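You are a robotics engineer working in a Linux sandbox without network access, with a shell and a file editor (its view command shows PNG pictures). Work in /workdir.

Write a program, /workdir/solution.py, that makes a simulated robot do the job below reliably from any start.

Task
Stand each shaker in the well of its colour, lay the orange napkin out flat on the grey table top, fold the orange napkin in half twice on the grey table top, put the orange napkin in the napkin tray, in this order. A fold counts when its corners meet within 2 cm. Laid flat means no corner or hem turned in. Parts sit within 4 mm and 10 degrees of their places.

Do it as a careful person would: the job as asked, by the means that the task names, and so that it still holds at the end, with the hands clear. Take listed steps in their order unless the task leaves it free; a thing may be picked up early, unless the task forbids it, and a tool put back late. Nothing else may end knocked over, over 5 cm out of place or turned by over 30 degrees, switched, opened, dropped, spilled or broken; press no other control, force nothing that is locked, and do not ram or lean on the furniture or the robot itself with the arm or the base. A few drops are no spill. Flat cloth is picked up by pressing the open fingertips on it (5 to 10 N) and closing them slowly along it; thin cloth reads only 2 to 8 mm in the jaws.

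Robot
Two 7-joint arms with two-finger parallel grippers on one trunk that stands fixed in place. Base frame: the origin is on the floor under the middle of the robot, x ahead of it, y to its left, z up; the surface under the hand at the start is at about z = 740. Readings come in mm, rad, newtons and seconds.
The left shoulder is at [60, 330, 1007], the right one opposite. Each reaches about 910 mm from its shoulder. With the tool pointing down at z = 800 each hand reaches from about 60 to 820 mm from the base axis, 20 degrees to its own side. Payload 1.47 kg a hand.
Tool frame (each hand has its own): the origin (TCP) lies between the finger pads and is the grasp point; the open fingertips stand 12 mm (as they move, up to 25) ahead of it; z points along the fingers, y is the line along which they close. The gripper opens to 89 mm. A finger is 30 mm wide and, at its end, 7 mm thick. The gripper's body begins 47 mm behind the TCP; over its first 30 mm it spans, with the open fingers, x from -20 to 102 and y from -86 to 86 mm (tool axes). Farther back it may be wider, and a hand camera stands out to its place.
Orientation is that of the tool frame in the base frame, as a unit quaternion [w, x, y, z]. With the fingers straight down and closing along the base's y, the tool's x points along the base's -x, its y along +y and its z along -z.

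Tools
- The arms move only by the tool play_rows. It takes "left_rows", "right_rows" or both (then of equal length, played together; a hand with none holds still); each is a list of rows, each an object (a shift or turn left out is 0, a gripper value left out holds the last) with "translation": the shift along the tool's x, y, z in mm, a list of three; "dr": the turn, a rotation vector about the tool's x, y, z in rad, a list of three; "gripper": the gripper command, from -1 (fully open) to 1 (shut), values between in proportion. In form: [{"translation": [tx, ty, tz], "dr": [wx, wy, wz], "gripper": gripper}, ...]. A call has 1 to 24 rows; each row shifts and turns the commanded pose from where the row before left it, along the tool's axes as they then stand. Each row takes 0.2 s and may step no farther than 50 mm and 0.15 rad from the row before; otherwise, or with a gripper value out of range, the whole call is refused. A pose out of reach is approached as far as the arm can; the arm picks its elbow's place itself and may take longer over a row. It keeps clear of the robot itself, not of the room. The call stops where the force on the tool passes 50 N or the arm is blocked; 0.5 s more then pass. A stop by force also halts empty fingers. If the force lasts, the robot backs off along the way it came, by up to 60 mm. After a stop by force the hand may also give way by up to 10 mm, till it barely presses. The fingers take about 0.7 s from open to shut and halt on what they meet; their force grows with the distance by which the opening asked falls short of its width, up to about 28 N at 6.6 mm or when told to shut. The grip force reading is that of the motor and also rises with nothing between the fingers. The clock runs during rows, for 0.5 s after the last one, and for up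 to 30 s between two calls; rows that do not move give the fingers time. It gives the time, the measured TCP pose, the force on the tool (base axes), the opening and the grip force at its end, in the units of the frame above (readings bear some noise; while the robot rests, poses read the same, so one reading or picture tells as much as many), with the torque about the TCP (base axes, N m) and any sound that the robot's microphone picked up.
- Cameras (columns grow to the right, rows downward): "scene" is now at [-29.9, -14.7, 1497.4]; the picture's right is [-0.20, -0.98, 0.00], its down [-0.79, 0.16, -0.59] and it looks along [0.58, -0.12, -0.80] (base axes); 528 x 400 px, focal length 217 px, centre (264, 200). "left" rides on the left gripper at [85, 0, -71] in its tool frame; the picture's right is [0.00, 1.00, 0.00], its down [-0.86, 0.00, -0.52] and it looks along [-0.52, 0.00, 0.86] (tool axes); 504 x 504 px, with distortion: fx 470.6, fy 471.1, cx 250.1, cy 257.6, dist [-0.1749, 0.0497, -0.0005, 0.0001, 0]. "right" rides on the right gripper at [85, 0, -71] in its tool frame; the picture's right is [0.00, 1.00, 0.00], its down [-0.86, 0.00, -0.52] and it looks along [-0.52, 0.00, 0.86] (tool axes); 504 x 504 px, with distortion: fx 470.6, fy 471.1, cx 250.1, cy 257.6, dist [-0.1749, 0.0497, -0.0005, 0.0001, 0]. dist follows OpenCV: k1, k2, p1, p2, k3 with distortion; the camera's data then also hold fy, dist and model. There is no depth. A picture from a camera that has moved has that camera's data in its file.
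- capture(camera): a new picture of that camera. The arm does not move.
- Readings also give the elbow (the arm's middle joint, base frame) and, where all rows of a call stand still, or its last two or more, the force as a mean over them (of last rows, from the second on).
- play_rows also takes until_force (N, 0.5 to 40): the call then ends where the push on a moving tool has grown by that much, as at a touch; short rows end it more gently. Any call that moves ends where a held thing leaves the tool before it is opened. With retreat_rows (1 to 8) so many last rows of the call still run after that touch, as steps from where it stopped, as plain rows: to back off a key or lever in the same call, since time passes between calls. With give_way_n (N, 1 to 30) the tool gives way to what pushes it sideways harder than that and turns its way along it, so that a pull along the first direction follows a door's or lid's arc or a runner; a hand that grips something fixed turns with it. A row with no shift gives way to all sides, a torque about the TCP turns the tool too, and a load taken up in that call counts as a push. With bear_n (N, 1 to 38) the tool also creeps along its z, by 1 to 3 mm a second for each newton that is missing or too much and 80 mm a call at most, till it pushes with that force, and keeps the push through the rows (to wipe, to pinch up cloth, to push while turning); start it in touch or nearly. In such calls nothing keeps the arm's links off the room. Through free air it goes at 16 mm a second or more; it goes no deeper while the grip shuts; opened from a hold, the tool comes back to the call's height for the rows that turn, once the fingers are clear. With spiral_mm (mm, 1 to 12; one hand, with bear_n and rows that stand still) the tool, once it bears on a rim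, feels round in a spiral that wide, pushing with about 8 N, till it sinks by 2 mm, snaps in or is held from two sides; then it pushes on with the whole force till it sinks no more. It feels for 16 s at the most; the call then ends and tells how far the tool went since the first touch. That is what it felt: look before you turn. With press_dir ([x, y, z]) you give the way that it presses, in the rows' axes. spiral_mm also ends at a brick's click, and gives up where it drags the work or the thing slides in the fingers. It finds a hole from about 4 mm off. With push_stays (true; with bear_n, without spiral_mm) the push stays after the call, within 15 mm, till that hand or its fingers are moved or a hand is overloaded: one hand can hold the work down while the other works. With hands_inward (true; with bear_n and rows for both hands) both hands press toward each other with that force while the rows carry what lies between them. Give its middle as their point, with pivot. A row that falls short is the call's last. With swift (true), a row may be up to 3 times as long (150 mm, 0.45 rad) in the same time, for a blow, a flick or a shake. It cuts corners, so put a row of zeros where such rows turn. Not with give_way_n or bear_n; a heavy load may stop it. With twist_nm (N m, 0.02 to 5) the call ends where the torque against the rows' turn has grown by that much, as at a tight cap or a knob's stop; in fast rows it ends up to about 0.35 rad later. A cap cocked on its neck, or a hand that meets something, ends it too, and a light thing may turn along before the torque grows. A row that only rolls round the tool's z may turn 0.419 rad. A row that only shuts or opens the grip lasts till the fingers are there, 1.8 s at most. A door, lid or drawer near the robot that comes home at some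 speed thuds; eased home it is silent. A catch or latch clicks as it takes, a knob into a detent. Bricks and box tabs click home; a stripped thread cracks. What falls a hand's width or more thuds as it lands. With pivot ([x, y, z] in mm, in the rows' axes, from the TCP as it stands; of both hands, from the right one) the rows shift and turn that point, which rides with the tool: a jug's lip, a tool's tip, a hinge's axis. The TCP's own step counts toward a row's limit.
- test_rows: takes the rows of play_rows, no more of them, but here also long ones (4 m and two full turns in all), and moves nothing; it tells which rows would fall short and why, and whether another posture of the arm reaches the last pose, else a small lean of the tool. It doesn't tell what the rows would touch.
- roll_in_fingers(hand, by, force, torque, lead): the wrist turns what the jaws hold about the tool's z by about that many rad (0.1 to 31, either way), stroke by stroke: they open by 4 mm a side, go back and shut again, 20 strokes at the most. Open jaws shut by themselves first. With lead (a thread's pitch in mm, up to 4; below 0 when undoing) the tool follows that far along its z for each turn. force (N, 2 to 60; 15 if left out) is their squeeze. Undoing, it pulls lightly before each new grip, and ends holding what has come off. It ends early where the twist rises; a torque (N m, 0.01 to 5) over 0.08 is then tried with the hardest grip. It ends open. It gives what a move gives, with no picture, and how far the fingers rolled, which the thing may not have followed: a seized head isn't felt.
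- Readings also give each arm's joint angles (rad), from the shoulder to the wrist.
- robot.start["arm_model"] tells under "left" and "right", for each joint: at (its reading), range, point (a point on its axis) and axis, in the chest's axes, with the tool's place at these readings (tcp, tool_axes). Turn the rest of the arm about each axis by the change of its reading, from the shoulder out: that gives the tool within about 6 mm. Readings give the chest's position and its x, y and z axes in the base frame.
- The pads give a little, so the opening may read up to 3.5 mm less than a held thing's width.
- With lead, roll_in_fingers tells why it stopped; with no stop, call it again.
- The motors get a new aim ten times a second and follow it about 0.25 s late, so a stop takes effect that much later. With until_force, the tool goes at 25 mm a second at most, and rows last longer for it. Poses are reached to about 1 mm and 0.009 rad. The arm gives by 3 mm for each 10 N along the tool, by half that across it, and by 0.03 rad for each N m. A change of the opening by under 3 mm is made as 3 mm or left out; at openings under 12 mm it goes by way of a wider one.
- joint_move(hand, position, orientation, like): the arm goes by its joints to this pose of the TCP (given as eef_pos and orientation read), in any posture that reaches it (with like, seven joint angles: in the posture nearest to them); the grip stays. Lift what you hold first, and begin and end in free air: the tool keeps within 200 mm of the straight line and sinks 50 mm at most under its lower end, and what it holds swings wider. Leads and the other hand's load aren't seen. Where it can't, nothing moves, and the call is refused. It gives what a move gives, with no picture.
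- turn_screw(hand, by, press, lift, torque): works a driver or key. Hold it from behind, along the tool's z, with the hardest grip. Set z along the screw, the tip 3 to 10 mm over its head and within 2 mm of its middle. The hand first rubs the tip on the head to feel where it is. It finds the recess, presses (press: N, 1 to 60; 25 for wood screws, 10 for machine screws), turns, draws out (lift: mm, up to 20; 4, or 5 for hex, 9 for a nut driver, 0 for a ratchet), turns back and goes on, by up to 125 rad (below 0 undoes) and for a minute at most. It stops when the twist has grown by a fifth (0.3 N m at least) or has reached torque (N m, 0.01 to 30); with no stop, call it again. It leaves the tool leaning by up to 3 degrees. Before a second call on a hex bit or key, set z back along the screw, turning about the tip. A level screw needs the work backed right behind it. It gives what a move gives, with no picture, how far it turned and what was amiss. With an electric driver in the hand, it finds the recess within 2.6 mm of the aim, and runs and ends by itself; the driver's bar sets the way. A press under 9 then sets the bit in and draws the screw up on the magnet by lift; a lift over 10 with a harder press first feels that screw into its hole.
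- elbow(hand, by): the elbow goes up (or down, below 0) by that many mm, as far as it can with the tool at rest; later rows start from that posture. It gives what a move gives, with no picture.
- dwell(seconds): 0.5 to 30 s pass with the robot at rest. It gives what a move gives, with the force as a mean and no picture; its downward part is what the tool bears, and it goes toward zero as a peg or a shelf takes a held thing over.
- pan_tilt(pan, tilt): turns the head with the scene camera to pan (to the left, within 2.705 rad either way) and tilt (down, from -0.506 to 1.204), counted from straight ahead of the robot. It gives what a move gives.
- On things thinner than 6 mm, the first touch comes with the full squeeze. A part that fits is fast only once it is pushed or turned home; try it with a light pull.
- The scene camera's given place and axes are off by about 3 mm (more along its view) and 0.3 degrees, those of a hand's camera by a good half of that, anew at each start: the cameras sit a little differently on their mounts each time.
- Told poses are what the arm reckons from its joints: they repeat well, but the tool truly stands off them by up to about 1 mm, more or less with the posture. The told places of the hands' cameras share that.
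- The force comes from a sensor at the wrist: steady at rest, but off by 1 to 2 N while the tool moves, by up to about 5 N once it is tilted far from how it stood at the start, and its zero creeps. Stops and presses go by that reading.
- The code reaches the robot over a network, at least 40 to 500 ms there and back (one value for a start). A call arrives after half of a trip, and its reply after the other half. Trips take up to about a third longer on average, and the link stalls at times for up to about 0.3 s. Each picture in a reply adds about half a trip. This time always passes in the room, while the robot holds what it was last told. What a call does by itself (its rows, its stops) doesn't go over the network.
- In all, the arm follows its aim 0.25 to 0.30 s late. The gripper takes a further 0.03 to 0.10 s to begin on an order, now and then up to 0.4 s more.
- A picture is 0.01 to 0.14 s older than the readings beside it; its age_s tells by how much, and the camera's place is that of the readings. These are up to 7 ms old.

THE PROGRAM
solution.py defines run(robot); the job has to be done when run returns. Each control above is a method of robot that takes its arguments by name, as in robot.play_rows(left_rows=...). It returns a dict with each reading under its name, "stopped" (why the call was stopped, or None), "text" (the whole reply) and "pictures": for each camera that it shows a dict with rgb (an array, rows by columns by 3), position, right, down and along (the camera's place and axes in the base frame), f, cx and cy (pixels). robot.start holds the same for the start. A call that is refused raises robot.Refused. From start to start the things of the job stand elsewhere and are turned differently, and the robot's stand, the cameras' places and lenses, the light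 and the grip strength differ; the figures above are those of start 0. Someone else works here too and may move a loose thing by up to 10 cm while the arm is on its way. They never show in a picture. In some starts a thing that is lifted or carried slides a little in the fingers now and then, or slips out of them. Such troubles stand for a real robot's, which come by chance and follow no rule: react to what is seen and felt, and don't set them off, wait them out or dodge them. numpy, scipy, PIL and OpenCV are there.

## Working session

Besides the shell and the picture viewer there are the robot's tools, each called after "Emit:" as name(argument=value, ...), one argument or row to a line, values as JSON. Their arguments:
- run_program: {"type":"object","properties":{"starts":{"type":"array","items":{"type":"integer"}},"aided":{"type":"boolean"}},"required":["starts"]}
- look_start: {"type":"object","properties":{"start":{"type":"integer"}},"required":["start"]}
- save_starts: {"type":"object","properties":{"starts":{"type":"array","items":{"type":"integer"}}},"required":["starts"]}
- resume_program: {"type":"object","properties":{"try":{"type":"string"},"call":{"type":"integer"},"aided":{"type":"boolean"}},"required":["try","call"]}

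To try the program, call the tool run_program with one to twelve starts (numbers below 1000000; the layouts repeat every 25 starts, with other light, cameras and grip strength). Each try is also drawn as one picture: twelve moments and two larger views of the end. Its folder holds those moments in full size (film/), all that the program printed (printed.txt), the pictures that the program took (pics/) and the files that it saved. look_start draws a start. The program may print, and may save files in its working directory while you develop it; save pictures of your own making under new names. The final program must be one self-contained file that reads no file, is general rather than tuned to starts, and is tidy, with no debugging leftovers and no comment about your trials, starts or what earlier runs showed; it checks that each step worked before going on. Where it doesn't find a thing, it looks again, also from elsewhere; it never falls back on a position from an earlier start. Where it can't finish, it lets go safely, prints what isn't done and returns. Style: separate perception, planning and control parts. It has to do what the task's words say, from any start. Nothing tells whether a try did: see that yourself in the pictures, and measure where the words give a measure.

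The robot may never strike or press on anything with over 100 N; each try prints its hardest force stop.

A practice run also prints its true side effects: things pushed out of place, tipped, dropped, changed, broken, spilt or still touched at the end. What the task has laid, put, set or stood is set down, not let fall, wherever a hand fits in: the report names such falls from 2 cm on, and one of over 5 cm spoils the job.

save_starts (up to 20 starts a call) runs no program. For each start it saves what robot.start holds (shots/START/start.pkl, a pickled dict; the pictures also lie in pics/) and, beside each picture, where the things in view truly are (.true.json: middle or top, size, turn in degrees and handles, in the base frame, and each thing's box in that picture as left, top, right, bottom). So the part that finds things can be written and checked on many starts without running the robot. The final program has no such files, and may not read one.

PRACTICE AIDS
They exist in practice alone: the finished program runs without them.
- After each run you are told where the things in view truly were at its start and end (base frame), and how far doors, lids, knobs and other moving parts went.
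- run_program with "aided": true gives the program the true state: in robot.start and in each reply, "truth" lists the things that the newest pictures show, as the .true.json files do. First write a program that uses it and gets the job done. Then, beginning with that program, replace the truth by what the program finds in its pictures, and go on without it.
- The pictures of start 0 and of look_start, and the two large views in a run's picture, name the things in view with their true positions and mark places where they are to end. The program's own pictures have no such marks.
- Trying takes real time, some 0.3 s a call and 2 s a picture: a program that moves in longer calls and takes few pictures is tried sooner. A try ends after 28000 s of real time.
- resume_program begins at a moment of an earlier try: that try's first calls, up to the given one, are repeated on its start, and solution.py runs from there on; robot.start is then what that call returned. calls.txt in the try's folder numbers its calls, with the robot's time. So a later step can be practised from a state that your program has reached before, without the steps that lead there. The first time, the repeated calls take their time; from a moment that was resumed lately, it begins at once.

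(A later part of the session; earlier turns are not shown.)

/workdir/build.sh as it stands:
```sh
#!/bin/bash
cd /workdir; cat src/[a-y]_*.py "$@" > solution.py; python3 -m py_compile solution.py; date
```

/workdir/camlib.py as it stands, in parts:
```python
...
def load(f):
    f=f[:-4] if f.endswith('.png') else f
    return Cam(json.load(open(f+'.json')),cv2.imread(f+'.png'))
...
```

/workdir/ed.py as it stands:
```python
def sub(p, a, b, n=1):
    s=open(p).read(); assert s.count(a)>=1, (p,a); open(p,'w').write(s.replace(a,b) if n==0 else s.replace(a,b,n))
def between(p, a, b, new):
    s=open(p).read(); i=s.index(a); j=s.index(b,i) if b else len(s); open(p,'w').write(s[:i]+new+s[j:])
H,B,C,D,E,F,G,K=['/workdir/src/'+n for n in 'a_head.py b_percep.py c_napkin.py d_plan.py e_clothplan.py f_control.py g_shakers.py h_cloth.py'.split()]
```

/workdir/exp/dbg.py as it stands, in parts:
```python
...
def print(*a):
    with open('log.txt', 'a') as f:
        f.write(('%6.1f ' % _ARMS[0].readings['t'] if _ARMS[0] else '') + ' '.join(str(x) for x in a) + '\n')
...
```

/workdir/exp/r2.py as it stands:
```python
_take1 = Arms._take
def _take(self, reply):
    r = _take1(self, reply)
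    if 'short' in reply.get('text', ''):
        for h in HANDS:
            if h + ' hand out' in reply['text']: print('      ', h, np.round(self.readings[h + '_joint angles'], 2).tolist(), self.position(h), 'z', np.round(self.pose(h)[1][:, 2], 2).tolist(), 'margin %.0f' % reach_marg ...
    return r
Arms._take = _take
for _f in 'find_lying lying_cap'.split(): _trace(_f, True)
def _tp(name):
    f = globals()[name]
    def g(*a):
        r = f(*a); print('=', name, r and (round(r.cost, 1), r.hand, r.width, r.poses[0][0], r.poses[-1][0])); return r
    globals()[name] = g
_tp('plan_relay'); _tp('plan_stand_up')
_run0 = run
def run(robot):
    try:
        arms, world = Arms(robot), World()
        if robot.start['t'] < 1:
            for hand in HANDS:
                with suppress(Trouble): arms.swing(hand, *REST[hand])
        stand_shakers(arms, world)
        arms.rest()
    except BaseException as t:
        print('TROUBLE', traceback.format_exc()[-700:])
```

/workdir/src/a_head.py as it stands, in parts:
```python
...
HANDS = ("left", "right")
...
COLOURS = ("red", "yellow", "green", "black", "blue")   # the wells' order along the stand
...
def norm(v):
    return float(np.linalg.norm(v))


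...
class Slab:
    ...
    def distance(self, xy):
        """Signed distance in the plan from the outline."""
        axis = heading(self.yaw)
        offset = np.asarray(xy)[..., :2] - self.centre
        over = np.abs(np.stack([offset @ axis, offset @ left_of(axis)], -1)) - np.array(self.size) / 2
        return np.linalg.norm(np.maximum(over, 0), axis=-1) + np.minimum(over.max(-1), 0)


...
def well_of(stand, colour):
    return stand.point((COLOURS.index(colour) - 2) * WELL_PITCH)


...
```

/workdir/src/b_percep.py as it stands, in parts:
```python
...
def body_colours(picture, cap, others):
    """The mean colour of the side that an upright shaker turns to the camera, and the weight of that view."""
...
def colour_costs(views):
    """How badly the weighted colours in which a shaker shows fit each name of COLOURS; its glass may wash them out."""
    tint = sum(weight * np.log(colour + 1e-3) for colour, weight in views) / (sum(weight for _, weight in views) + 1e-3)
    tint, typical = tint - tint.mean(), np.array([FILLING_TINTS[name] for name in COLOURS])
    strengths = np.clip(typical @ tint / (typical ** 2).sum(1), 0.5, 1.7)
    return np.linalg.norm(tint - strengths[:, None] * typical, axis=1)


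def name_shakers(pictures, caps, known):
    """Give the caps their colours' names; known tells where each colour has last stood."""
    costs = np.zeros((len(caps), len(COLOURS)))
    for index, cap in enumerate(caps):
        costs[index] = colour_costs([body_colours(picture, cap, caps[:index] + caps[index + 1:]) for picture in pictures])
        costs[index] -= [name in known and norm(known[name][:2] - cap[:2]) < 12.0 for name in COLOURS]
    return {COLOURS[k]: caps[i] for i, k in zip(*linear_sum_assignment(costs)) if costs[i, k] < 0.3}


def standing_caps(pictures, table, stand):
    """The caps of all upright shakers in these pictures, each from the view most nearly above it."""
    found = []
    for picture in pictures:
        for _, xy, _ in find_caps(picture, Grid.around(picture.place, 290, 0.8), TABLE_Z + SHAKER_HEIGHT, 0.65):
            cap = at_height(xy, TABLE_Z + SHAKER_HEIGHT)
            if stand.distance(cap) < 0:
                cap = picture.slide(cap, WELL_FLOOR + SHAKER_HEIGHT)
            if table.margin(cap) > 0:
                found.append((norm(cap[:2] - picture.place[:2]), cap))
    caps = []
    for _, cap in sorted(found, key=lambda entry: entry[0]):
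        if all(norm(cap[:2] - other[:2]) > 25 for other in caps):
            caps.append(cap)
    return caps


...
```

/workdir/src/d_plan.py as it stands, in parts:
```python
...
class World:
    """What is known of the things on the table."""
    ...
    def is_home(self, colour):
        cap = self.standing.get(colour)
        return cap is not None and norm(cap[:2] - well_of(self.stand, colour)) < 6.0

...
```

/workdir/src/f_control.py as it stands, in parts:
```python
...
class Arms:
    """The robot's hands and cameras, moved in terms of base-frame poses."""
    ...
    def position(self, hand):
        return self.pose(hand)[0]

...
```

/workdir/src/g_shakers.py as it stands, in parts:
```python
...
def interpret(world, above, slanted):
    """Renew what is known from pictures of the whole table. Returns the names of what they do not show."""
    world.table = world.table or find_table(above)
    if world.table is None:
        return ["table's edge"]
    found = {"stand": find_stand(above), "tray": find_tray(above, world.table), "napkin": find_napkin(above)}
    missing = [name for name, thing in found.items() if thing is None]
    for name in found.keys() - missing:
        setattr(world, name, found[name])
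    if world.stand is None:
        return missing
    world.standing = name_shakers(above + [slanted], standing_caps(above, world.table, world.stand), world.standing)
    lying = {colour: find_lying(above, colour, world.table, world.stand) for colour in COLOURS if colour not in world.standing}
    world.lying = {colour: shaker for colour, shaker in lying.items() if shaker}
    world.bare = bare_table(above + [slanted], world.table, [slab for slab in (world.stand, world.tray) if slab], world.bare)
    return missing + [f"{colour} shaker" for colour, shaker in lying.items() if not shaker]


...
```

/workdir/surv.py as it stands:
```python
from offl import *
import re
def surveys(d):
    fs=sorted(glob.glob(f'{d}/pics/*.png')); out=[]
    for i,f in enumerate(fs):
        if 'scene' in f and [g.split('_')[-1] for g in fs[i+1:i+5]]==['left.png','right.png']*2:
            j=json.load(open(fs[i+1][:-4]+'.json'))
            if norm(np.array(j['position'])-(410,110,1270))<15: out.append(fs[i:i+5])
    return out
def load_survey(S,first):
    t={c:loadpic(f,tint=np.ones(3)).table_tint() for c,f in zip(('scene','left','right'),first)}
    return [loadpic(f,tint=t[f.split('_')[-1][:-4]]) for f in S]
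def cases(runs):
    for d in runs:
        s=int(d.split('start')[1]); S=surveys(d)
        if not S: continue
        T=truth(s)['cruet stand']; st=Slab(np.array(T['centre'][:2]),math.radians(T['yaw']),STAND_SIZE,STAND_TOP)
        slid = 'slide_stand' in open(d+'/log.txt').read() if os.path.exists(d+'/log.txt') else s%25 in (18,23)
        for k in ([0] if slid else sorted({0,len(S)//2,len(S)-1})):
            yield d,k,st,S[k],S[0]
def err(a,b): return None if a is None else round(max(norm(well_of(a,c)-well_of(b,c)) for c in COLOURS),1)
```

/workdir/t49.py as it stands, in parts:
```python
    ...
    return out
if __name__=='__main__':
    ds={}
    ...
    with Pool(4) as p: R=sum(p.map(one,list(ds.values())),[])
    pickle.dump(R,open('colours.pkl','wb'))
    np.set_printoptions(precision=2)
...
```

View /workdir/m0.png

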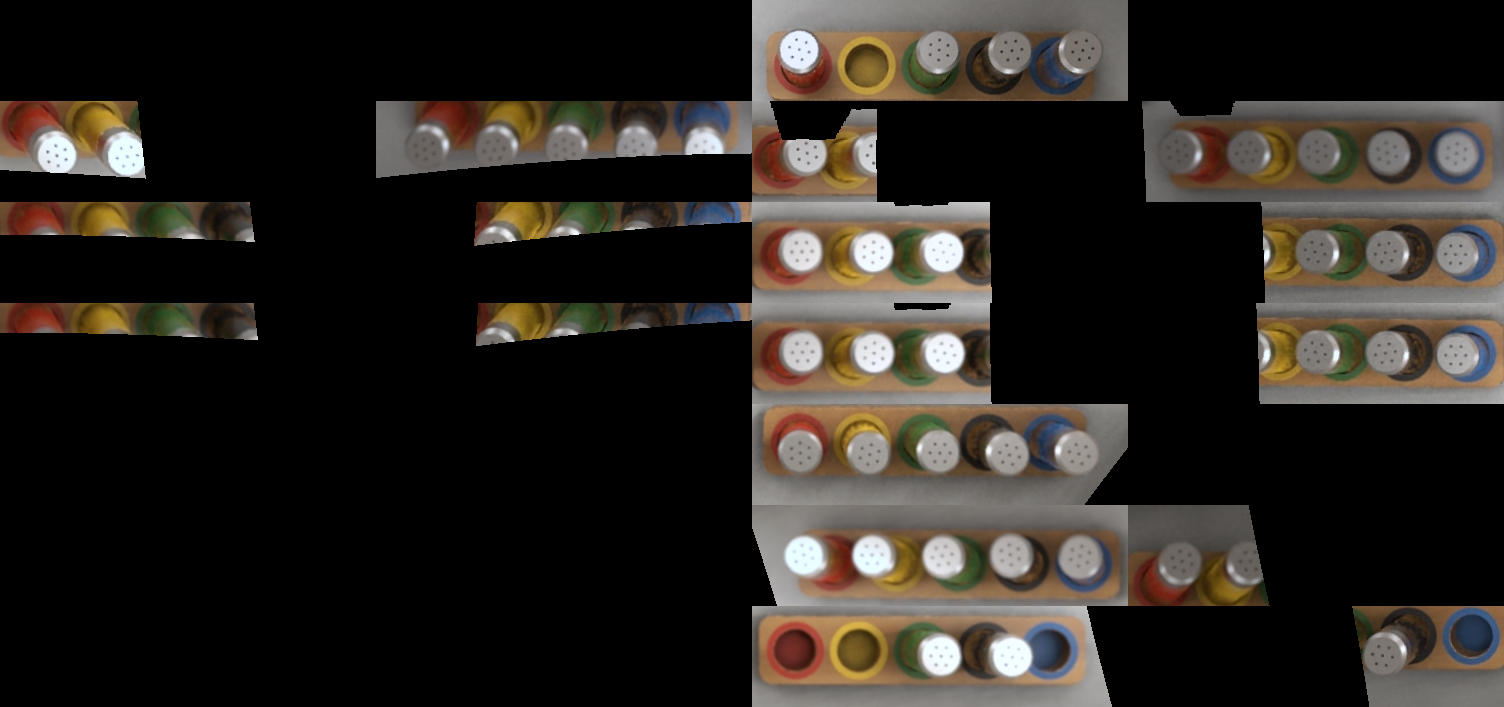

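```bash
cd /workdir && python3 - <<'EOF'
from ed import *
between(B,'def name_shakers','def standing_caps','''def name_shakers(pictures, caps, known, stand):
    """Give the caps their colours' names; known tells where each colour has last stood."""
    costs = np.zeros((len(caps), len(COLOURS)))
    for index, cap in enumerate(caps):
        costs[index] = colour_costs([body_colours(picture, cap, caps[:index] + caps[index + 1:]) for picture in pictures])
        costs[index] -= [name in known and norm(known[name][:2] - cap[:2]) < 12.0 for name in COLOURS]
        costs[index] -= [0.2 * (norm(well_of(stand, name) - cap[:2]) < 12.0) for name in COLOURS]
    return {COLOURS[k]: caps[i] for i, k in zip(*linear_sum_assignment(costs))}


''')
sub(B,'0.5, 1.7)','0.5, 3.0)')
sub(G,'standing_caps(above, world.table, world.stand), world.standing)','standing_caps(above, world.table, world.stand), world.standing, world.stand)')
EOF
cat > t51.py <<'EOF'
from surv import *
import pickle
from multiprocessing import Pool
def one(d):
    S=surveys(d); out=[]
    for s in S[1:9]:
        ps=load_survey(s,S[0]); w=World(); miss=interpret(w,ps[1:],ps[0]); out.append(str((d[-2:],s[0][-13:-10],miss,[c[:3]+('' if w.is_home(c) else '*' if w.stand.distance(w.standing[c])>0 else '!!') for c in w.standing],list(w.lying))))
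    return '\n'.join(out)
if __name__=='__main__':
    R=pickle.load(open('colours.pkl','rb')); m=[]
    for s,c,v in R:
        k=colour_costs(v); i=COLOURS.index(c); m.append((round(np.delete(k,i).min()-k[i],3),round(k[i],3),s,c))
    print(sorted(m)[:4], max(x[1] for x in m))
    with Pool(4) as p: print('\n'.join(p.map(one,['runs/071_start%d'%s for s in (43,40,37,45,48,33)])))
EOF
python3 t51.py; ./build.sh exp/dbg.py exp/r2.py
```

```text
[(0.06, 0.022, 21, 'black'), (0.071, 0.01, 45, 'black'), (0.071, 0.012, 7, 'black'), (0.073, 0.016, 34, 'black')] 0.049
('43', '025', [], ['bla*', 'gre*', 'yel*', 'red*', 'blu*'], [])
('43', '064', [], ['bla*', 'gre*', 'yel*', 'red*', 'blu*'], [])
('43', '148', [], ['bla*', 'yel*', 'red', 'gre', 'blu'], [])
('43', '191', [], ['yel*', 'red', 'bla*', 'gre', 'blu'], [])
('43', '237', [], ['yel*', 'red', 'gre', 'bla', 'blu'], [])
('43', '257', [], ['yel*', 'red', 'gre', 'bla', 'blu'], [])
('43', '277', [], ['yel*', 'red', 'gre', 'bla', 'blu'], [])
('43', '303', [], ['yel', 'red', 'gre', 'bla', 'blu'], [])
('40', '046', [], ['red*', 'blu*', 'gre', 'yel*', 'bla*'], [])
('40', '083', [], ['red*', 'blu*', 'gre', 'yel*', 'bla'], [])
('40', '106', [], ['red*', 'blu*', 'gre', 'bla'], ['yellow'])
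('40', '138', [], ['red*', 'blu*', 'gre', 'bla'], ['yellow'])
('40', '166', [], ['red*', 'blu*', 'gre', 'yel*', 'bla'], [])
('40', '227', [], ['red', 'yel', 'gre', 'bla', 'blu'], [])
('40', '242', [], ['red', 'yel', 'gre', 'bla', 'blu'], [])
('40', '257', [], ['red', 'yel', 'gre', 'blu', 'bla'], [])
('37', '106', [], ['blu', 'bla', 'gre', 'yel', 'red'], [])
('37', '128', [], ['blu', 'bla', 'gre', 'yel', 'red*'], [])
('37', '155', [], ['blu', 'bla', 'gre', 'yel', 'red'], [])
('37', '328', [], ['blu', 'bla', 'gre', 'yel', 'red'], [])
('45', '106', [], ['blu', 'red', 'bla', 'yel', 'gre'], [])
('45', '474', [], ['blu', 'red', 'bla', 'yel', 'gre'], [])
('48', '025', [], ['red*', 'gre*', 'blu*', 'bla*', 'yel*'], [])
('48', '128', [], ['red', 'yel', 'gre', 'bla', 'blu'], [])
('48', '153', [], ['red', 'yel', 'gre', 'bla', 'blu'], [])
('33', '020', [], ['gre*', 'bla*', 'yel*', 'red*', 'blu*'], [])
('33', '120', [], ['blu', 'red', 'bla', 'yel', 'gre'], [])
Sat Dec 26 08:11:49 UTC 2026
```

Emit:
resume_program(
  try="071_start34",
  call=37,
  aided=true,
)

```text
start 34: the program ran to its end; ended at 283 s after 128 calls; force stops 0; side effects: none; picture: runs/073_start34/film.png
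truly, at the start (base frame, mm): cruet stand middle [649.0, -193.0, 751.0], turned -6.0 degrees; paprika shaker middle [706.0, -105.0, 772.0], turned -100.0 degrees; garlic shaker middle [508.0, -56.0, 772.0], turned 15.0 degrees; parsley shaker middle [557.0, 16.0, 772.0], turned -12.0 degrees; pepper shaker middle [802.0, -61.0, 772.0], turned 115.0 degrees; sea salt shaker middle [625.0, 29.0, 772.0], turned 90.0 degrees; orange napkin middle [382.0, -374.0, 754.0], its own corners [[335.0, -281.0, 741.0], [318.0, -434.0, 744.0], [413.0, -469.0, 741.0], [411.0, -260.0, 741.0]], 37% lying open; grey table top top [580.0, 175.0, 740.0], turned 90.0 degrees; napkin tray top [630.0, -361.0, 745.0], turned -88.0 degrees; napkin tray middle [630.0, -361.0, 752.0], turned -88.0 degrees; teal t-shirt middle [491.0, 310.0, 742.0], its own corners (two of the hem, then the upper outer ends) [[259.0, 144.0, 742.0], [259.0, 477.0, 742.0], [606.0, 563.0, 743.0], [606.0, 58.0, 743.0]], the middle of its top edge [694.0, 310.0, 742.0], 100% lying open; thumb nut middle [595.0, -715.0, 748.0], turned 90.0 degrees
truly, at the end (base frame, mm): cruet stand middle [650.0, -193.0, 751.0], turned -6.0 degrees; paprika shaker middle [538.0, -181.0, 780.0], turned -102.0 degrees; garlic shaker middle [595.0, -187.0, 780.0], turned 0.0 degrees; parsley shaker middle [650.0, -193.0, 780.0], turned -38.0 degrees; pepper shaker middle [706.0, -200.0, 780.0], turned 122.0 degrees; sea salt shaker middle [762.0, -206.0, 780.0], turned 68.0 degrees; orange napkin middle [382.0, -374.0, 754.0], its own corners [[335.0, -281.0, 741.0], [318.0, -434.0, 744.0], [413.0, -469.0, 741.0], [411.0, -260.0, 741.0]], 37% lying open; grey table top top [580.0, 175.0, 740.0], turned 90.0 degrees; napkin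 tray top [630.0, -361.0, 745.0], turned -88.0 degrees; teal t-shirt middle [491.0, 310.0, 742.0], its own corners (two of the hem, then the upper outer ends) [[259.0, 144.0, 742.0], [259.0, 477.0, 742.0], [606.0, 563.0, 743.0], [606.0, 58.0, 743.0]], the middle of its top edge [694.0, 310.0, 742.0], 100% lying open
```

```bash
cd /workdir; grep -v find_tray runs/073_start34/log.txt | cut -c1-230 | head -50
```

```text
  66.0 > stand_shakers call 0 []
  72.6 = find_lying Slab(centre=array([827.4, -94.8]), yaw=5.305800926062762, size=(64.0, 36.0), top=776.0)
  83.2 = find_lying Slab(centre=array([ 829.5, -100.4]), yaw=5.235987755982988, size=(64.0, 36.0), top=776.0)
  83.2 = survey []
  83.2 = plan_relay (3.1, 'right', 64.0, array([ 821.4, -105. ,  769.1]), array([460.7,  28.9, 769.1]))
  83.2 > stand_up call 13 ['black']
  93.3 = find_lying Slab(centre=array([829.3, -97.5]), yaw=5.305800926062762, size=(64.0, 36.0), top=776.0)
  93.3 = plan_stand_up None
  93.3 = plan_relay (2.7, 'right', 64.0, array([ 821.6, -102.8,  769.1]), array([460.7,  28.9, 769.1]))
 122.5 = find_lying Slab(centre=array([461.8,  28.2]), yaw=4.886921905584122, size=(64.0, 36.0), top=776.0)
 132.9 = find_lying Slab(centre=array([464.3,  35.8]), yaw=4.81710873550435, size=(64.0, 36.0), top=776.0)
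 132.9 = survey []
 132.9 = plan_relay (0.4, 'left', 36.0, array([464.3,  35.8, 769. ]), array([440., -60., 769.]))
 132.9 > stand_up call 38 ['black']
 144.7 = find_lying Slab(centre=array([462. ,  29.8]), yaw=4.81710873550435, size=(64.0, 36.0), top=776.0)
 144.7 = plan_stand_up (0.9, 'left', 36.0, array([463.2,  17.9, 772. ]), array([430.2, -50. , 784. ]))
 148.9 = lying_cap [466.8  -1.4]
 175.1 = survey []
 175.1 > bring_home call 58 ['black']
 203.4 > bring_home call 74 ['green']
 225.5 > bring_home call 89 ['yellow']
 246.7 > bring_home call 104 ['red']
 277.9 = survey []
```

Emit:
run_program(
  starts=[43,48,40,26],
  aided=true,
)

```text
start 43: the program ran to its end; ended at 402 s after 191 calls; force stops 0; side effects: none; picture: runs/074_start43/film.png
truly, at the start (base frame, mm): cruet stand middle [876.0, 118.0, 751.0], turned 45.0 degrees; paprika shaker middle [593.0, 105.0, 772.0], turned -43.0 degrees; garlic shaker middle [689.0, -5.0, 772.0], turned -81.0 degrees; parsley shaker middle [706.0, 187.0, 772.0], turned -30.0 degrees; pepper shaker middle [678.0, 123.0, 772.0], turned 90.0 degrees; sea salt shaker middle [563.0, 280.0, 772.0], turned 175.0 degrees; orange napkin middle [463.0, -144.0, 753.0], its own corners [[393.0, -52.0, 750.0], [374.0, -214.0, 743.0], [541.0, -239.0, 741.0], [505.0, -91.0, 741.0]], 42% lying open; grey table top top [680.0, 375.0, 740.0], turned 90.0 degrees; napkin tray top [690.0, -170.0, 745.0], turned -90.0 degrees
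truly, at the end (base frame, mm): cruet stand middle [861.0, 123.0, 751.0], turned 64.0 degrees; paprika shaker middle [593.0, 105.0, 772.0], turned -43.0 degrees; garlic shaker middle [689.0, -5.0, 772.0], turned -81.0 degrees; parsley shaker middle [706.0, 187.0, 772.0], turned -30.0 degrees; pepper shaker middle [678.0, 123.0, 772.0], turned 90.0 degrees; sea salt shaker middle [588.0, -2.0, 758.0], turned 122.0 degrees; orange napkin middle [463.0, -144.0, 753.0], its own corners [[393.0, -52.0, 750.0], [374.0, -214.0, 743.0], [541.0, -239.0, 741.0], [505.0, -91.0, 741.0]], 42% lying open; grey table top top [680.0, 375.0, 740.0], turned 90.0 degrees; napkin tray top [690.0, -170.0, 745.0], turned -90.0 degrees; spacer sleeve middle [525.0, -515.0, 753.0], turned -90.0 degrees; spacer sleeve middle [575.0, -515.0, 753.0], turned -90.0 degrees

start 48: the program ran to its end; ended at 226 s after 127 calls; force stops 0; side effects: none; picture: runs/074_start48/film.png
truly, at the start (base frame, mm): cruet stand middle [867.0, 118.0, 751.0], turned -35.0 degrees; paprika shaker middle [687.0, 47.0, 772.0], turned -78.0 degrees; garlic shaker middle [617.0, -63.0, 772.0], turned -15.0 degrees; parsley shaker middle [661.0, 165.0, 772.0], turned 148.0 degrees; pepper shaker middle [554.0, 37.0, 772.0], turned 97.0 degrees; sea salt shaker middle [476.0, 172.0, 772.0], turned 56.0 degrees; orange napkin middle [458.0, -216.0, 755.0], its own corners [[406.0, -155.0, 741.0], [416.0, -294.0, 742.0], [513.0, -300.0, 741.0], [493.0, -86.0, 741.0]], 38% lying open; grey table top top [680.0, 325.0, 740.0], turned 90.0 degrees; napkin tray top [711.0, -220.0, 745.0], turned -92.0 degrees; teal t-shirt middle [591.0, 460.0, 742.0], its own corners (two of the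 hem, then the upper outer ends) [[359.0, 294.0, 742.0], [359.0, 627.0, 742.0], [706.0, 713.0, 743.0], [706.0, 208.0, 743.0]], the middle of its top edge [794.0, 460.0, 742.0], 100% lying open; napkin tray middle [711.0, -220.0, 752.0], turned -92.0 degrees
truly, at the end (base frame, mm): cruet stand middle [866.0, 119.0, 751.0], turned -36.0 degrees; paprika shaker middle [776.0, 184.0, 780.0], turned -67.0 degrees; garlic shaker middle [821.0, 152.0, 780.0], turned 5.0 degrees; parsley shaker middle [866.0, 119.0, 780.0], turned 146.0 degrees; pepper shaker middle [912.0, 86.0, 780.0], turned 98.0 degrees; sea salt shaker middle [957.0, 54.0, 780.0], turned 39.0 degrees; orange napkin middle [458.0, -216.0, 755.0], its own corners [[406.0, -155.0, 741.0], [416.0, -294.0, 742.0], [513.0, -300.0, 741.0], [493.0, -86.0, 741.0]], 38% lying open; grey table top top [680.0, 325.0, 740.0], turned 90.0 degrees; napkin tray top [711.0, -220.0, 745.0], turned -92.0 degrees; spacer sleeve middle [525.0, -565.0, 753.0], turned -90.0 degrees; teal t-shirt middle [591.0, 460.0, 742.0], its own corners (two of the hem, then the upper outer ends) [[359.0, 294.0, 742.0], [359.0, 627.0, 742.0], [706.0, 713.0, 743.0], [706.0, 208.0, 743.0]], the middle of its top edge [794.0, 460.0, 742.0], 100% lying open

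start 40: the program ran to its end; ended at 175 s after 111 calls; force stops 0; side effects: none; picture: runs/074_start40/film.png
truly, at the start (base frame, mm): cruet stand middle [798.0, -27.0, 751.0], turned -78.0 degrees; paprika shaker middle [464.0, 8.0, 772.0], turned 76.0 degrees; garlic shaker middle [484.0, -54.0, 772.0], turned -36.0 degrees; parsley shaker middle [693.0, -147.0, 772.0], turned 38.0 degrees; pepper shaker middle [596.0, -107.0, 772.0], turned 129.0 degrees; sea salt shaker middle [634.0, 21.0, 772.0], turned 114.0 degrees; orange napkin middle [352.0, -369.0, 755.0], its own corners [[284.0, -275.0, 741.0], [269.0, -435.0, 743.0], [406.0, -472.0, 741.0], [417.0, -303.0, 741.0]], 39% lying open; grey table top top [580.0, 175.0, 740.0], turned 90.0 degrees; napkin tray top [698.0, -356.0, 745.0], turned -100.0 degrees; napkin tray middle [698.0, -356.0, 752.0], turned -100.0 degrees
truly, at the end (base frame, mm): cruet stand middle [798.0, -27.0, 751.0], turned -78.0 degrees; paprika shaker middle [775.0, 82.0, 780.0], turned 72.0 degrees; garlic shaker middle [787.0, 27.0, 780.0], turned -43.0 degrees; parsley shaker middle [799.0, -26.0, 780.0], turned 44.0 degrees; pepper shaker middle [811.0, -83.0, 780.0], turned 173.0 degrees; sea salt shaker middle [822.0, -136.0, 780.0], turned 97.0 degrees; orange napkin middle [352.0, -369.0, 755.0], its own corners [[284.0, -275.0, 741.0], [269.0, -435.0, 743.0], [406.0, -472.0, 741.0], [417.0, -303.0, 741.0]], 39% lying open; grey table top top [580.0, 175.0, 740.0], turned 90.0 degrees; napkin tray top [698.0, -356.0, 745.0], turned -100.0 degrees; teal t-shirt middle [491.0, 310.0, 742.0], its own corners (two of the hem, then the upper outer ends) [[259.0, 144.0, 742.0], [259.0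, 477.0, 742.0], [606.0, 563.0, 743.0], [606.0, 58.0, 743.0]], the middle of its top edge [694.0, 310.0, 742.0], 100% lying open

start 26: the program ran to its end; ended at 167 s after 95 calls; force stops 0; side effects: none; picture: runs/074_start26/film.png
truly, at the start (base frame, mm): cruet stand middle [817.0, -14.0, 751.0], turned 105.0 degrees; paprika shaker middle [675.0, -195.0, 772.0], turned -58.0 degrees; garlic shaker middle [471.0, -95.0, 772.0], turned 173.0 degrees; parsley shaker middle [412.0, 44.0, 772.0], turned -62.0 degrees; pepper shaker middle [517.0, -167.0, 772.0], turned -38.0 degrees; sea salt shaker middle [566.0, -36.0, 772.0], turned -143.0 degrees; orange napkin middle [370.0, -376.0, 753.0], its own corners [[298.0, -302.0, 741.0], [289.0, -447.0, 743.0], [497.0, -477.0, 749.0], [439.0, -286.0, 741.0]], 47% lying open; grey table top top [580.0, 175.0, 740.0], turned 90.0 degrees; napkin tray top [598.0, -349.0, 745.0], turned -93.0 degrees; napkin tray middle [598.0, -349.0, 752.0], turned -93.0 degrees; teal t-shirt middle [491.0, 310.0, 742.0], its own corners (two of the hem, then the upper outer ends) [[260.0, 143.0, 742.0], [260.0, 476.0, 742.0], [606.0, 562.0, 743.0], [606.0, 58.0, 743.0]], the middle of its top edge [694.0, 310.0, 742.0], 100% lying open
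truly, at the end (base frame, mm): cruet stand middle [817.0, -14.0, 751.0], turned 105.0 degrees; paprika shaker middle [846.0, -121.0, 780.0], turned -56.0 degrees; garlic shaker middle [831.0, -68.0, 780.0], turned 164.0 degrees; parsley shaker middle [816.0, -13.0, 780.0], turned -85.0 degrees; pepper shaker middle [802.0, 41.0, 780.0], turned -51.0 degrees; sea salt shaker middle [788.0, 94.0, 780.0], turned -155.0 degrees; orange napkin middle [370.0, -376.0, 753.0], its own corners [[298.0, -302.0, 741.0], [289.0, -447.0, 743.0], [497.0, -477.0, 749.0], [439.0, -286.0, 741.0]], 47% lying open; grey table top top [580.0, 175.0, 740.0], turned 90.0 degrees; napkin tray top [598.0, -349.0, 745.0], turned -93.0 degrees; teal t-shirt middle [491.0, 310.0, 742.0], its own corners (two of the hem, then the upper outer ends) [[260.0, 143.0, 742.0], [260.0, 476.0, 742.0], [606.0, 562.0, 743.0], [606.0, 58.0, 743.0]], the middle of its top edge [694.0, 310.0, 742.0], 100% lying open; napkin tray middle [598.0, -349.0, 752.0], turned -93.0 degrees
```

```bash
cd /workdir; for s in 43 48 40 26; do echo == $s; grep -v find_tray runs/074_start$s/log.txt | cut -c1-200 | head -70; done
```

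```text
== 43
   6.5 > stand_shakers call 2 []
  13.6 = survey []
  13.6 > slide_stand call 9 [0.3490658503988659]
  47.6 = survey []
  47.6 > bring_home call 25 ['blue']
  68.9    SHORT ['left hand out of reach, approached as far as the arm can: row 1 (row 1: joint 1, 3 at its end (1 is at the shoulder); short by 19.0 mm and 0.017 rad)']
  68.9        left [-3.06, -1.03, 3.07, 1.3, -0.8, -0.14, 0.79] [861.4 231.  830.1] z [0.79, -0.09, -0.61] margin 77
  69.9    SHORT ['left hand out of reach, approached as far as the arm can: row 1 (row 1: joint 1, 3 at its end (1 is at the shoulder); short by 11.0 mm and 0.017 rad)']
  69.9        left [-3.05, -1.05, 3.05, 1.26, -0.78, -0.13, 0.8] [867.7 229.4 828.9] z [0.79, -0.08, -0.6] margin 71
  71.0    SHORT ['left hand out of reach, approached as far as the arm can: row 1 (row 1: joint 1, 3 at its end (1 is at the shoulder); short by 20.0 mm and 0.017 rad)']
  71.0        left [-3.05, -1.07, 3.05, 1.23, -0.78, -0.13, 0.8] [871.6 228.8 827.9] z [0.8, -0.08, -0.59] margin 67
  72.0    SHORT ['left hand out of reach, approached as far as the arm can: row 1 (row 1: joint 1, 3 at its end (1 is at the shoulder); short by 18.0 mm and 0.017 rad)']
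  72.0        left [-3.06, -1.08, 3.06, 1.22, -0.78, -0.12, 0.78] [873.7 229.1 827.2] z [0.8, -0.08, -0.6] margin 65
  95.2    SHORT ['left hand out of reach, approached as far as the arm can: row 2 (row 2: joint 1, 3 at its end (1 is at the shoulder); short by 4.0 mm and 0.035 rad)']
  95.2        left [-3.05, -1.06, 3.05, 1.27, -0.73, -0.14, 0.74] [865.7 229.1 821.9] z [0.79, -0.09, -0.61] margin 71
 101.0    SHORT ['left hand out of reach, approached as far as the arm can: row 3 (row 3: joint 1, 3 at its end (1 is at the shoulder); short by 14.0 mm and 0.017 rad)']
 101.0        left [-3.06, -1.0, 3.07, 1.3, -0.8, -0.13, 0.8] [863.9 229.6 844.6] z [0.8, -0.09, -0.6] margin 77
 101.0 Trying again: the blue shaker does not enter its well
 103.6    SHORT ['left hand out of reach, approached as far as the arm can: row 2 (row 2: joint 1, 3 at its end (1 is at the shoulder); short by 7.0 mm and 0.017 rad)']
 103.6        left [-3.04, -0.96, 3.04, 1.33, -0.8, -0.13, 0.82] [861.5 230.3 862.3] z [0.8, -0.07, -0.59] margin 82
 105.6    SHORT ['left hand out of reach, approached as far as the arm can: row 6 (row 6: joint 1, 3 at its end (1 is at the shoulder); short by 34.0 mm and 0.035 rad)']
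 105.6        left [-3.05, -0.27, 3.05, 2.15, -0.46, -0.12, 0.42] [698.6 285.3 951.6] z [0.73, -0.03, -0.68] margin 237
 118.9 = find_lying Slab(centre=array([838.4, 269.5]), yaw=2.722713633111154, size=(64.0, 36.0), top=776.0)
 130.2 = find_lying Slab(centre=array([843.2, 266. ]), yaw=2.722713633111154, size=(64.0, 36.0), top=776.0)
 130.2 = survey []
 130.2 = plan_relay (2.1, 'left', 36.0, array([834.6, 269.8, 769.1]), array([492.3,  35.3, 769.1]))
 130.2 > stand_up call 65 ['blue']
 141.4 = find_lying Slab(centre=array([836.4, 267.6]), yaw=2.722713633111154, size=(64.0, 36.0), top=776.0)
 141.4 = plan_stand_up None
 141.4 = plan_relay (1.7, 'left', 36.0, array([827.9, 271.4, 769.1]), array([492.3,  35.3, 769.1]))
 175.2 = find_lying Slab(centre=array([503.9,  31. ]), yaw=2.5830872929516078, size=(64.0, 36.0), top=776.0)
 185.0 = find_lying Slab(centre=array([496.1,  31.8]), yaw=2.5830872929516078, size=(64.0, 36.0), top=776.0)
 185.0 = survey []
 185.0 = plan_relay (0.8, 'left', 36.0, array([496.1,  31.8, 769. ]), array([590.,   0., 769.]))
 185.0 > stand_up call 90 ['blue']
 196.1 = find_lying Slab(centre=array([501. ,  31.5]), yaw=2.5132741228718345, size=(64.0, 36.0), top=776.0)
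 196.1 = plan_stand_up (1.6, 'right', 36.0, array([491.3,  38.5, 772. ]), array([578.1,  -7.4, 784. ]))
 205.6 = lying_cap [470.2  51.6]
 236.9 = survey []
 236.9 > bring_home call 112 ['blue']
 253.9    STOPPED stopped in row 8 (left hand): the held thing left the tool; the commanded pose is now the measured one
 253.9 Trying again: the blue shaker has left the fingers
 270.3 = find_lying Slab(centre=array([709. ,  75.4]), yaw=0.3490658503988659, size=(64.0, 36.0), top=776.0)
 280.6 = find_lying Slab(centre=array([709. ,  75.4]), yaw=0.3490658503988659, size=(64.0, 36.0), top=776.0)
 280.6 = survey []
 280.6 = plan_relay (4.4, 'left', 64.0, array([707.5,  79.5, 770. ]), array([498.4,  34.1, 770. ]))
 280.6 > stand_up call 137 ['blue']
 291.1 = find_lying Slab(centre=array([710.7,  74.6]), yaw=0.3490658503988659, size=(64.0, 36.0), top=776.0)
 291.1 = plan_stand_up None
 291.1 = plan_relay (4.5, 'left', 64.0, array([709.2,  78.7, 770. ]), array([498.4,  34.1, 770. ]))
 320.8 = find_lying Slab(centre=array([503.6,  34.1]), yaw=0.4188790204786391, size=(64.0, 36.0), top=776.0)
 331.1 = find_lying Slab(centre=array([499. ,  32.1]), yaw=0.3490658503988659, size=(64.0, 36.0), top=776.0)
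 331.1 = survey []
 331.1 = plan_relay (0.7, 'right', 36.0, array([499. ,  32.1, 769. ]), array([590.,   0., 769.]))
 331.1 > stand_up call 162 ['blue']
 342.9 = find_lying Slab(centre=array([503.2,  32.9]), yaw=0.4188790204786391, size=(64.0, 36.0), top=776.0)
 342.9 = plan_stand_up None
 342.9 = plan_relay (0.4, 'right', 36.0, array([503.2,  32.9, 769. ]), array([590.,   0., 769.]))
 377.9 = find_lying Slab(centre=array([585.2,  -5. ]), yaw=0.5585053606381855, size=(64.0, 36.0), top=776.0)
 387.7 = find_lying Slab(centre=array([588.9,  -1.9]), yaw=0.5585053606381855, size=(64.0, 36.0), top=776.0)
 387.7 = survey []
 387.7 = plan_relay (0.6, 'right', 36.0, array([588.9,  -1.9, 769. ]), array([500.,  30., 769.]))
 387.7 > stand_up call 188 ['blue']
 397.5 = find_lying Slab(centre=array([588.3,  -2.7]), yaw=0.5585053606381855, size=(64.0, 36.0), top=776.0)
 397.5 = plan_stand_up (0.8, 'left', 36.0, array([598.4,   3.6, 772. ]), array([488.4,  37.9, 784. ]))
 397.5 TROUBLE  in hover_over
    arms.rest(other_hand(carry.hand))
    ~~~~~~~~~^^^^^^^^^^^^^^^^^^^^^^^^
  File "solution.py", line 1677, in rest
    self.travel(away, FULL_GAP)
== 48
   6.7 > stand_shakers call 2 []
  13.0 = survey []
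  13.0 > slide_stand call 9 [-0.2792526803190927]
  47.2 = survey []
  47.2 > bring_home call 25 ['blue']
  80.2 > bring_home call 41 ['black']
 109.4 > bring_home call 57 ['green']
 133.1 > bring_home call 72 ['yellow']
 157.0 > bring_home call 87 ['red']
 188.4 = survey []
 188.4 > slide_stand call 110 [0.2792526803190927]
 220.1 = survey []
== 40
   6.1 > stand_shakers call 2 []
  11.5 = survey []
  11.5 > bring_home call 9 ['green']
  37.4 > bring_home call 25 ['black']
  45.1 Trying again: the black shaker is not in the fingers
  56.2 = survey []
  56.2 > bring_home call 40 ['black']
  83.8 > bring_home call 56 ['yellow']
 111.5 > bring_home call 72 ['blue']
 135.2 > bring_home call 86 ['red']
 170.3 = survey []
== 26
   7.7 > stand_shakers call 2 []
  14.4 = survey []
  14.4 > bring_home call 9 ['green']
  46.2 > bring_home call 25 ['yellow']
  71.8 > bring_home call 40 ['red']
  95.0 > bring_home call 55 ['black']
 125.8 > bring_home call 71 ['blue']
 161.4 = survey []
```

```bash
cd /workdir && cat >> exp/dbg.py <<'EOF'
_take2 = Arms._take
def _take(self, reply):
    r = _take2(self, reply)
    who = [f.function for f in inspect.stack(0)[1:9] if f.function not in ('_take', 'g', '<listcomp>', '_rub', '_cc')][:3]
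    if 'look' not in who[:1]:
        with open('joints.txt', 'a') as f:
            f.write('%6.1f %-42s' % (self.readings['t'], '<'.join(who)) + ' | '.join(' '.join('%5.2f' % q for q in self.readings[h + '_joint angles']) + ' %4.0f %4.0f %4.0f' % tuple(self.position(h)) for h in HANDS) + '\n')
    return r
Arms._take = _take
EOF
sed -i 's/^CAP = .*/CAP = 72/' exp/dbg.py; ./build.sh exp/dbg.py exp/r2.py; python3 - <<'EOF'
import pickle
s=pickle.load(open('/workdir/shots/0/start.pkl','rb'))
for h in ('left','right'): print(h,[ (j['range']) for j in s['arm_model'][h]['joints']] if 'joints' in s['arm_model'][h] else s['arm_model'][h])
EOF
```

```text
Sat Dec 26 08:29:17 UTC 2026
left {'at': [0.50807, 0.04084, 0.10071, 1.91899, -0.00489, 1.18246, -2.53177], 'range': [[-3.05433, 3.05433], [-2.02458, 2.05949], [-3.05433, 3.05433], [-0.05236, 3.15905], [-3.05433, 3.05433], [-1.65806, 3.10669], [-3.05433, 3.05433]], 'point': [[60.0, 330.0, 0.0], [60.0, 330.0, 0.0], [70.5, 324.2, 292.8], [113.5, 294.2, 290.6], [397.5, 96.0, 232.5], [397.5, 96.0, 232.5], [459.7, 52.4, 135.4]], 'axis': [[0.0, 0.0, -1.0], [0.4864, 0.8737, 0.0], [-0.0357, 0.0199, -0.9992], [0.5718, 0.8204, -0.0041], [-0.7583, 0.5304, 0.3791], [0.5733, 0.8193, 0.0004], [0.0001, -0.0006, 1.0]], 'slides': [False, False, False, False, False, False, False], 'tcp': [459.7, 52.5, -14.3], 'tool_axes': [[-1.0, 0.0007, 0.0001], [0.0007, 1.0, 0.0006], [-0.0001, 0.0006, -1.0]]}
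right {'at': [1.24285, -0.81315, -0.69464, 2.21535, -0.48398, 1.60274, -2.4377], 'range': [[-3.05433, 3.05433], [-2.02458, 2.05949], [-3.05433, 3.05433], [-0.05236, 3.15905], [-3.05433, 3.05433], [-1.65806, 3.10669], [-3.05433, 3.05433]], 'point': [[60.0, -330.0, 0.0], [60.0, -330.0, 0.0], [-8.6, -531.5, 201.4], [32.2, -516.1, 230.7], [314.4, -323.1, 310.6], [314.4, -323.1, 310.6], [372.4, -273.7, 213.7]], 'axis': [[0.0, 0.0, 1.0], [-0.9467, 0.3222, 0.0], [-0.234, -0.6877, 0.6872], [-0.5856, 0.664, 0.465], [0.761, 0.6479, 0.0332], [-0.6483, 0.7614, 0.0], [0.001, 0.0008, -1.0]], 'slides': [False, False, False, False, False, False, False], 'tcp': [372.6, -273.6, 63.9], 'tool_axes': [[-1.0, -0.0015, -0.001], [-0.0015, 1.0, 0.0008], [0.001, 0.0008, -1.0]]}
```

Emit:
run_program(
  starts=[43,18,23,9],
  aided=true,
)

```text
start 43: the program ran to its end; ended at 73 s after 35 calls; force stops 0; side effects: cruet sea salt is still touched; picture: runs/075_start43/film.png
truly, at the start (base frame, mm): cruet stand middle [876.0, 118.0, 751.0], turned 45.0 degrees; paprika shaker middle [593.0, 105.0, 772.0], turned -43.0 degrees; garlic shaker middle [689.0, -5.0, 772.0], turned -81.0 degrees; parsley shaker middle [706.0, 187.0, 772.0], turned -30.0 degrees; pepper shaker middle [678.0, 123.0, 772.0], turned 90.0 degrees; sea salt shaker middle [563.0, 280.0, 772.0], turned 175.0 degrees; orange napkin middle [463.0, -144.0, 753.0], its own corners [[393.0, -52.0, 750.0], [374.0, -214.0, 743.0], [541.0, -239.0, 741.0], [505.0, -91.0, 741.0]], 42% lying open; grey table top top [680.0, 375.0, 740.0], turned 90.0 degrees; napkin tray top [690.0, -170.0, 745.0], turned -90.0 degrees
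truly, at the end (base frame, mm): cruet stand middle [861.0, 125.0, 751.0], turned 64.0 degrees; paprika shaker middle [593.0, 105.0, 772.0], turned -43.0 degrees; garlic shaker middle [689.0, -5.0, 772.0], turned -81.0 degrees; parsley shaker middle [706.0, 187.0, 772.0], turned -30.0 degrees; pepper shaker middle [678.0, 123.0, 772.0], turned 90.0 degrees; sea salt shaker middle [771.0, 252.0, 804.0], turned 173.0 degrees; orange napkin middle [463.0, -144.0, 753.0], its own corners [[393.0, -52.0, 750.0], [374.0, -214.0, 743.0], [541.0, -239.0, 741.0], [505.0, -91.0, 741.0]], 42% lying open; grey table top top [680.0, 375.0, 740.0], turned 90.0 degrees; napkin tray top [690.0, -170.0, 745.0], turned -90.0 degrees; teal t-shirt middle [591.0, 510.0, 742.0], its own corners (two of the hem, then the upper outer ends) [[359.0, 344.0, 742.0], [359.0, 677.0, 742.0], [706.0, 763.0, 743.0], [706.0, 258.0, 743.0]], the middle of its top edge [794.0, 510.0, 742.0], 100% lying open; spacer sleeve middle [525.0, -515.0, 753.0], turned -90.0 degrees; napkin tray middle [690.0, -170.0, 752.0], turned -90.0 degrees; spacer sleeve middle [575.0, -515.0, 753.0], turned -90.0 degrees

start 18: the program ran to its end; ended at 75 s after 42 calls; force stops 0; side effects: none; picture: runs/075_start18/film.png
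truly, at the start (base frame, mm): cruet stand middle [876.0, 117.0, 751.0], turned 45.0 degrees; paprika shaker middle [593.0, 105.0, 772.0], turned -43.0 degrees; garlic shaker middle [689.0, -6.0, 772.0], turned -82.0 degrees; parsley shaker middle [706.0, 187.0, 772.0], turned -30.0 degrees; pepper shaker middle [678.0, 123.0, 772.0], turned 90.0 degrees; sea salt shaker middle [564.0, 279.0, 772.0], turned 175.0 degrees; orange napkin middle [463.0, -144.0, 753.0], its own corners [[393.0, -52.0, 750.0], [374.0, -214.0, 743.0], [541.0, -239.0, 741.0], [505.0, -92.0, 741.0]], 42% lying open; grey table top top [680.0, 375.0, 740.0], turned 90.0 degrees; napkin tray top [690.0, -170.0, 745.0], turned -90.0 degrees; napkin tray middle [690.0, -170.0, 752.0], turned -90.0 degrees; teal t-shirt middle [591.0, 510.0, 742.0], its own corners (two of the hem, then the upper outer ends) [[360.0, 343.0, 742.0], [360.0, 676.0, 742.0], [706.0, 762.0, 743.0], [706.0, 258.0, 743.0]], the middle of its top edge [794.0, 510.0, 742.0], 100% lying open
truly, at the end (base frame, mm): cruet stand middle [860.0, 123.0, 751.0], turned 64.0 degrees; paprika shaker middle [593.0, 105.0, 772.0], turned -43.0 degrees; garlic shaker middle [689.0, -6.0, 772.0], turned -82.0 degrees; parsley shaker middle [706.0, 187.0, 772.0], turned -30.0 degrees; pepper shaker middle [678.0, 123.0, 772.0], turned 90.0 degrees; sea salt shaker middle [770.0, 246.0, 772.0], turned 173.0 degrees; orange napkin middle [463.0, -144.0, 753.0], its own corners [[393.0, -52.0, 750.0], [374.0, -214.0, 743.0], [541.0, -239.0, 741.0], [505.0, -92.0, 741.0]], 42% lying open; grey table top top [680.0, 375.0, 740.0], turned 90.0 degrees; napkin tray top [690.0, -170.0, 745.0], turned -90.0 degrees; spacer sleeve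 middle [525.0, -515.0, 753.0], turned -90.0 degrees; spacer sleeve middle [575.0, -515.0, 753.0], turned -90.0 degrees

start 23: the program ran to its end; ended at 73 s after 39 calls; force stops 0; side effects: cruet sea salt is still touched; picture: runs/075_start23/film.png
truly, at the start (base frame, mm): cruet stand middle [867.0, 118.0, 751.0], turned -35.0 degrees; paprika shaker middle [687.0, 47.0, 772.0], turned -78.0 degrees; garlic shaker middle [617.0, -63.0, 772.0], turned -15.0 degrees; parsley shaker middle [661.0, 165.0, 772.0], turned 148.0 degrees; pepper shaker middle [554.0, 37.0, 772.0], turned 97.0 degrees; sea salt shaker middle [476.0, 172.0, 772.0], turned 56.0 degrees; orange napkin middle [458.0, -216.0, 755.0], its own corners [[406.0, -155.0, 741.0], [416.0, -294.0, 742.0], [513.0, -300.0, 741.0], [493.0, -86.0, 741.0]], 38% lying open; grey table top top [680.0, 325.0, 740.0], turned 90.0 degrees; napkin tray top [711.0, -220.0, 745.0], turned -92.0 degrees; napkin tray middle [711.0, -220.0, 752.0], turned -92.0 degrees; spacer sleeve middle [525.0, -565.0, 753.0], turned -90.0 degrees; spacer sleeve middle [575.0, -565.0, 753.0], turned -90.0 degrees; thumb nut middle [635.0, -565.0, 748.0], turned 90.0 degrees; thumb nut middle [695.0, -565.0, 748.0], turned 90.0 degrees
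truly, at the end (base frame, mm): cruet stand middle [796.0, 26.0, 751.0], turned -46.0 degrees; paprika shaker middle [642.0, 72.0, 772.0], turned -80.0 degrees; garlic shaker middle [617.0, -63.0, 772.0], turned -15.0 degrees; parsley shaker middle [661.0, 165.0, 772.0], turned 148.0 degrees; pepper shaker middle [554.0, 37.0, 772.0], turned 97.0 degrees; sea salt shaker middle [874.0, -55.0, 780.0], turned 24.0 degrees; orange napkin middle [458.0, -216.0, 755.0], its own corners [[406.0, -155.0, 741.0], [416.0, -294.0, 742.0], [513.0, -300.0, 741.0], [493.0, -86.0, 741.0]], 38% lying open; grey table top top [680.0, 325.0, 740.0], turned 90.0 degrees; napkin tray top [711.0, -220.0, 745.0], turned -92.0 degrees; napkin tray middle [711.0, -220.0, 752.0], turned -92.0 degrees; teal t-shirt middle [591.0, 460.0, 742.0], its own corners (two of the hem, then the upper outer ends) [[359.0, 294.0, 742.0], [359.0, 627.0, 742.0], [706.0, 713.0, 743.0], [706.0, 208.0, 743.0]], the middle of its top edge [794.0, 460.0, 742.0], 100% lying open

start 9: the program ran to its end; ended at 72 s after 38 calls; force stops 0; side effects: cruet pepper is still touched; picture: runs/075_start9/film.png
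truly, at the start (base frame, mm): cruet stand middle [649.0, -193.0, 751.0], turned -6.0 degrees; paprika shaker middle [706.0, -105.0, 772.0], turned -100.0 degrees; garlic shaker middle [508.0, -56.0, 772.0], turned 15.0 degrees; parsley shaker middle [557.0, 16.0, 772.0], turned -12.0 degrees; pepper shaker middle [802.0, -61.0, 772.0], turned 115.0 degrees; sea salt shaker middle [625.0, 29.0, 772.0], turned 90.0 degrees; orange napkin middle [382.0, -374.0, 754.0], its own corners [[335.0, -281.0, 741.0], [318.0, -434.0, 744.0], [413.0, -469.0, 741.0], [411.0, -260.0, 741.0]], 37% lying open; grey table top top [580.0, 175.0, 740.0], turned 90.0 degrees; napkin tray top [630.0, -361.0, 745.0], turned -88.0 degrees; napkin tray middle [630.0, -361.0, 752.0], turned -88.0 degrees; teal t-shirt middle [491.0, 310.0, 742.0], its own corners (two of the hem, then the upper outer ends) [[259.0, 144.0, 742.0], [259.0, 477.0, 742.0], [606.0, 563.0, 743.0], [606.0, 58.0, 743.0]], the middle of its top edge [694.0, 310.0, 742.0], 100% lying open; thumb nut middle [535.0, -715.0, 748.0], turned 90.0 degrees; thumb nut middle [595.0, -715.0, 748.0], turned 90.0 degrees
truly, at the end (base frame, mm): cruet stand middle [649.0, -193.0, 751.0], turned -6.0 degrees; paprika shaker middle [706.0, -105.0, 772.0], turned -100.0 degrees; garlic shaker middle [508.0, -56.0, 772.0], turned 15.0 degrees; parsley shaker middle [557.0, 16.0, 772.0], turned -12.0 degrees; pepper shaker middle [705.0, -198.0, 780.0], turned 107.0 degrees; sea salt shaker middle [762.0, -205.0, 780.0], turned 68.0 degrees; orange napkin middle [382.0, -374.0, 754.0], its own corners [[335.0, -281.0, 741.0], [318.0, -434.0, 744.0], [413.0, -469.0, 741.0], [411.0, -260.0, 741.0]], 37% lying open; grey table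 top top [580.0, 175.0, 740.0], turned 90.0 degrees; napkin tray top [630.0, -361.0, 745.0], turned -88.0 degrees; napkin tray middle [630.0, -361.0, 752.0], turned -88.0 degrees; teal t-shirt middle [491.0, 310.0, 742.0], its own corners (two of the hem, then the upper outer ends) [[259.0, 144.0, 742.0], [259.0, 477.0, 742.0], [606.0, 563.0, 743.0], [606.0, 58.0, 743.0]], the middle of its top edge [694.0, 310.0, 742.0], 100% lying open
```

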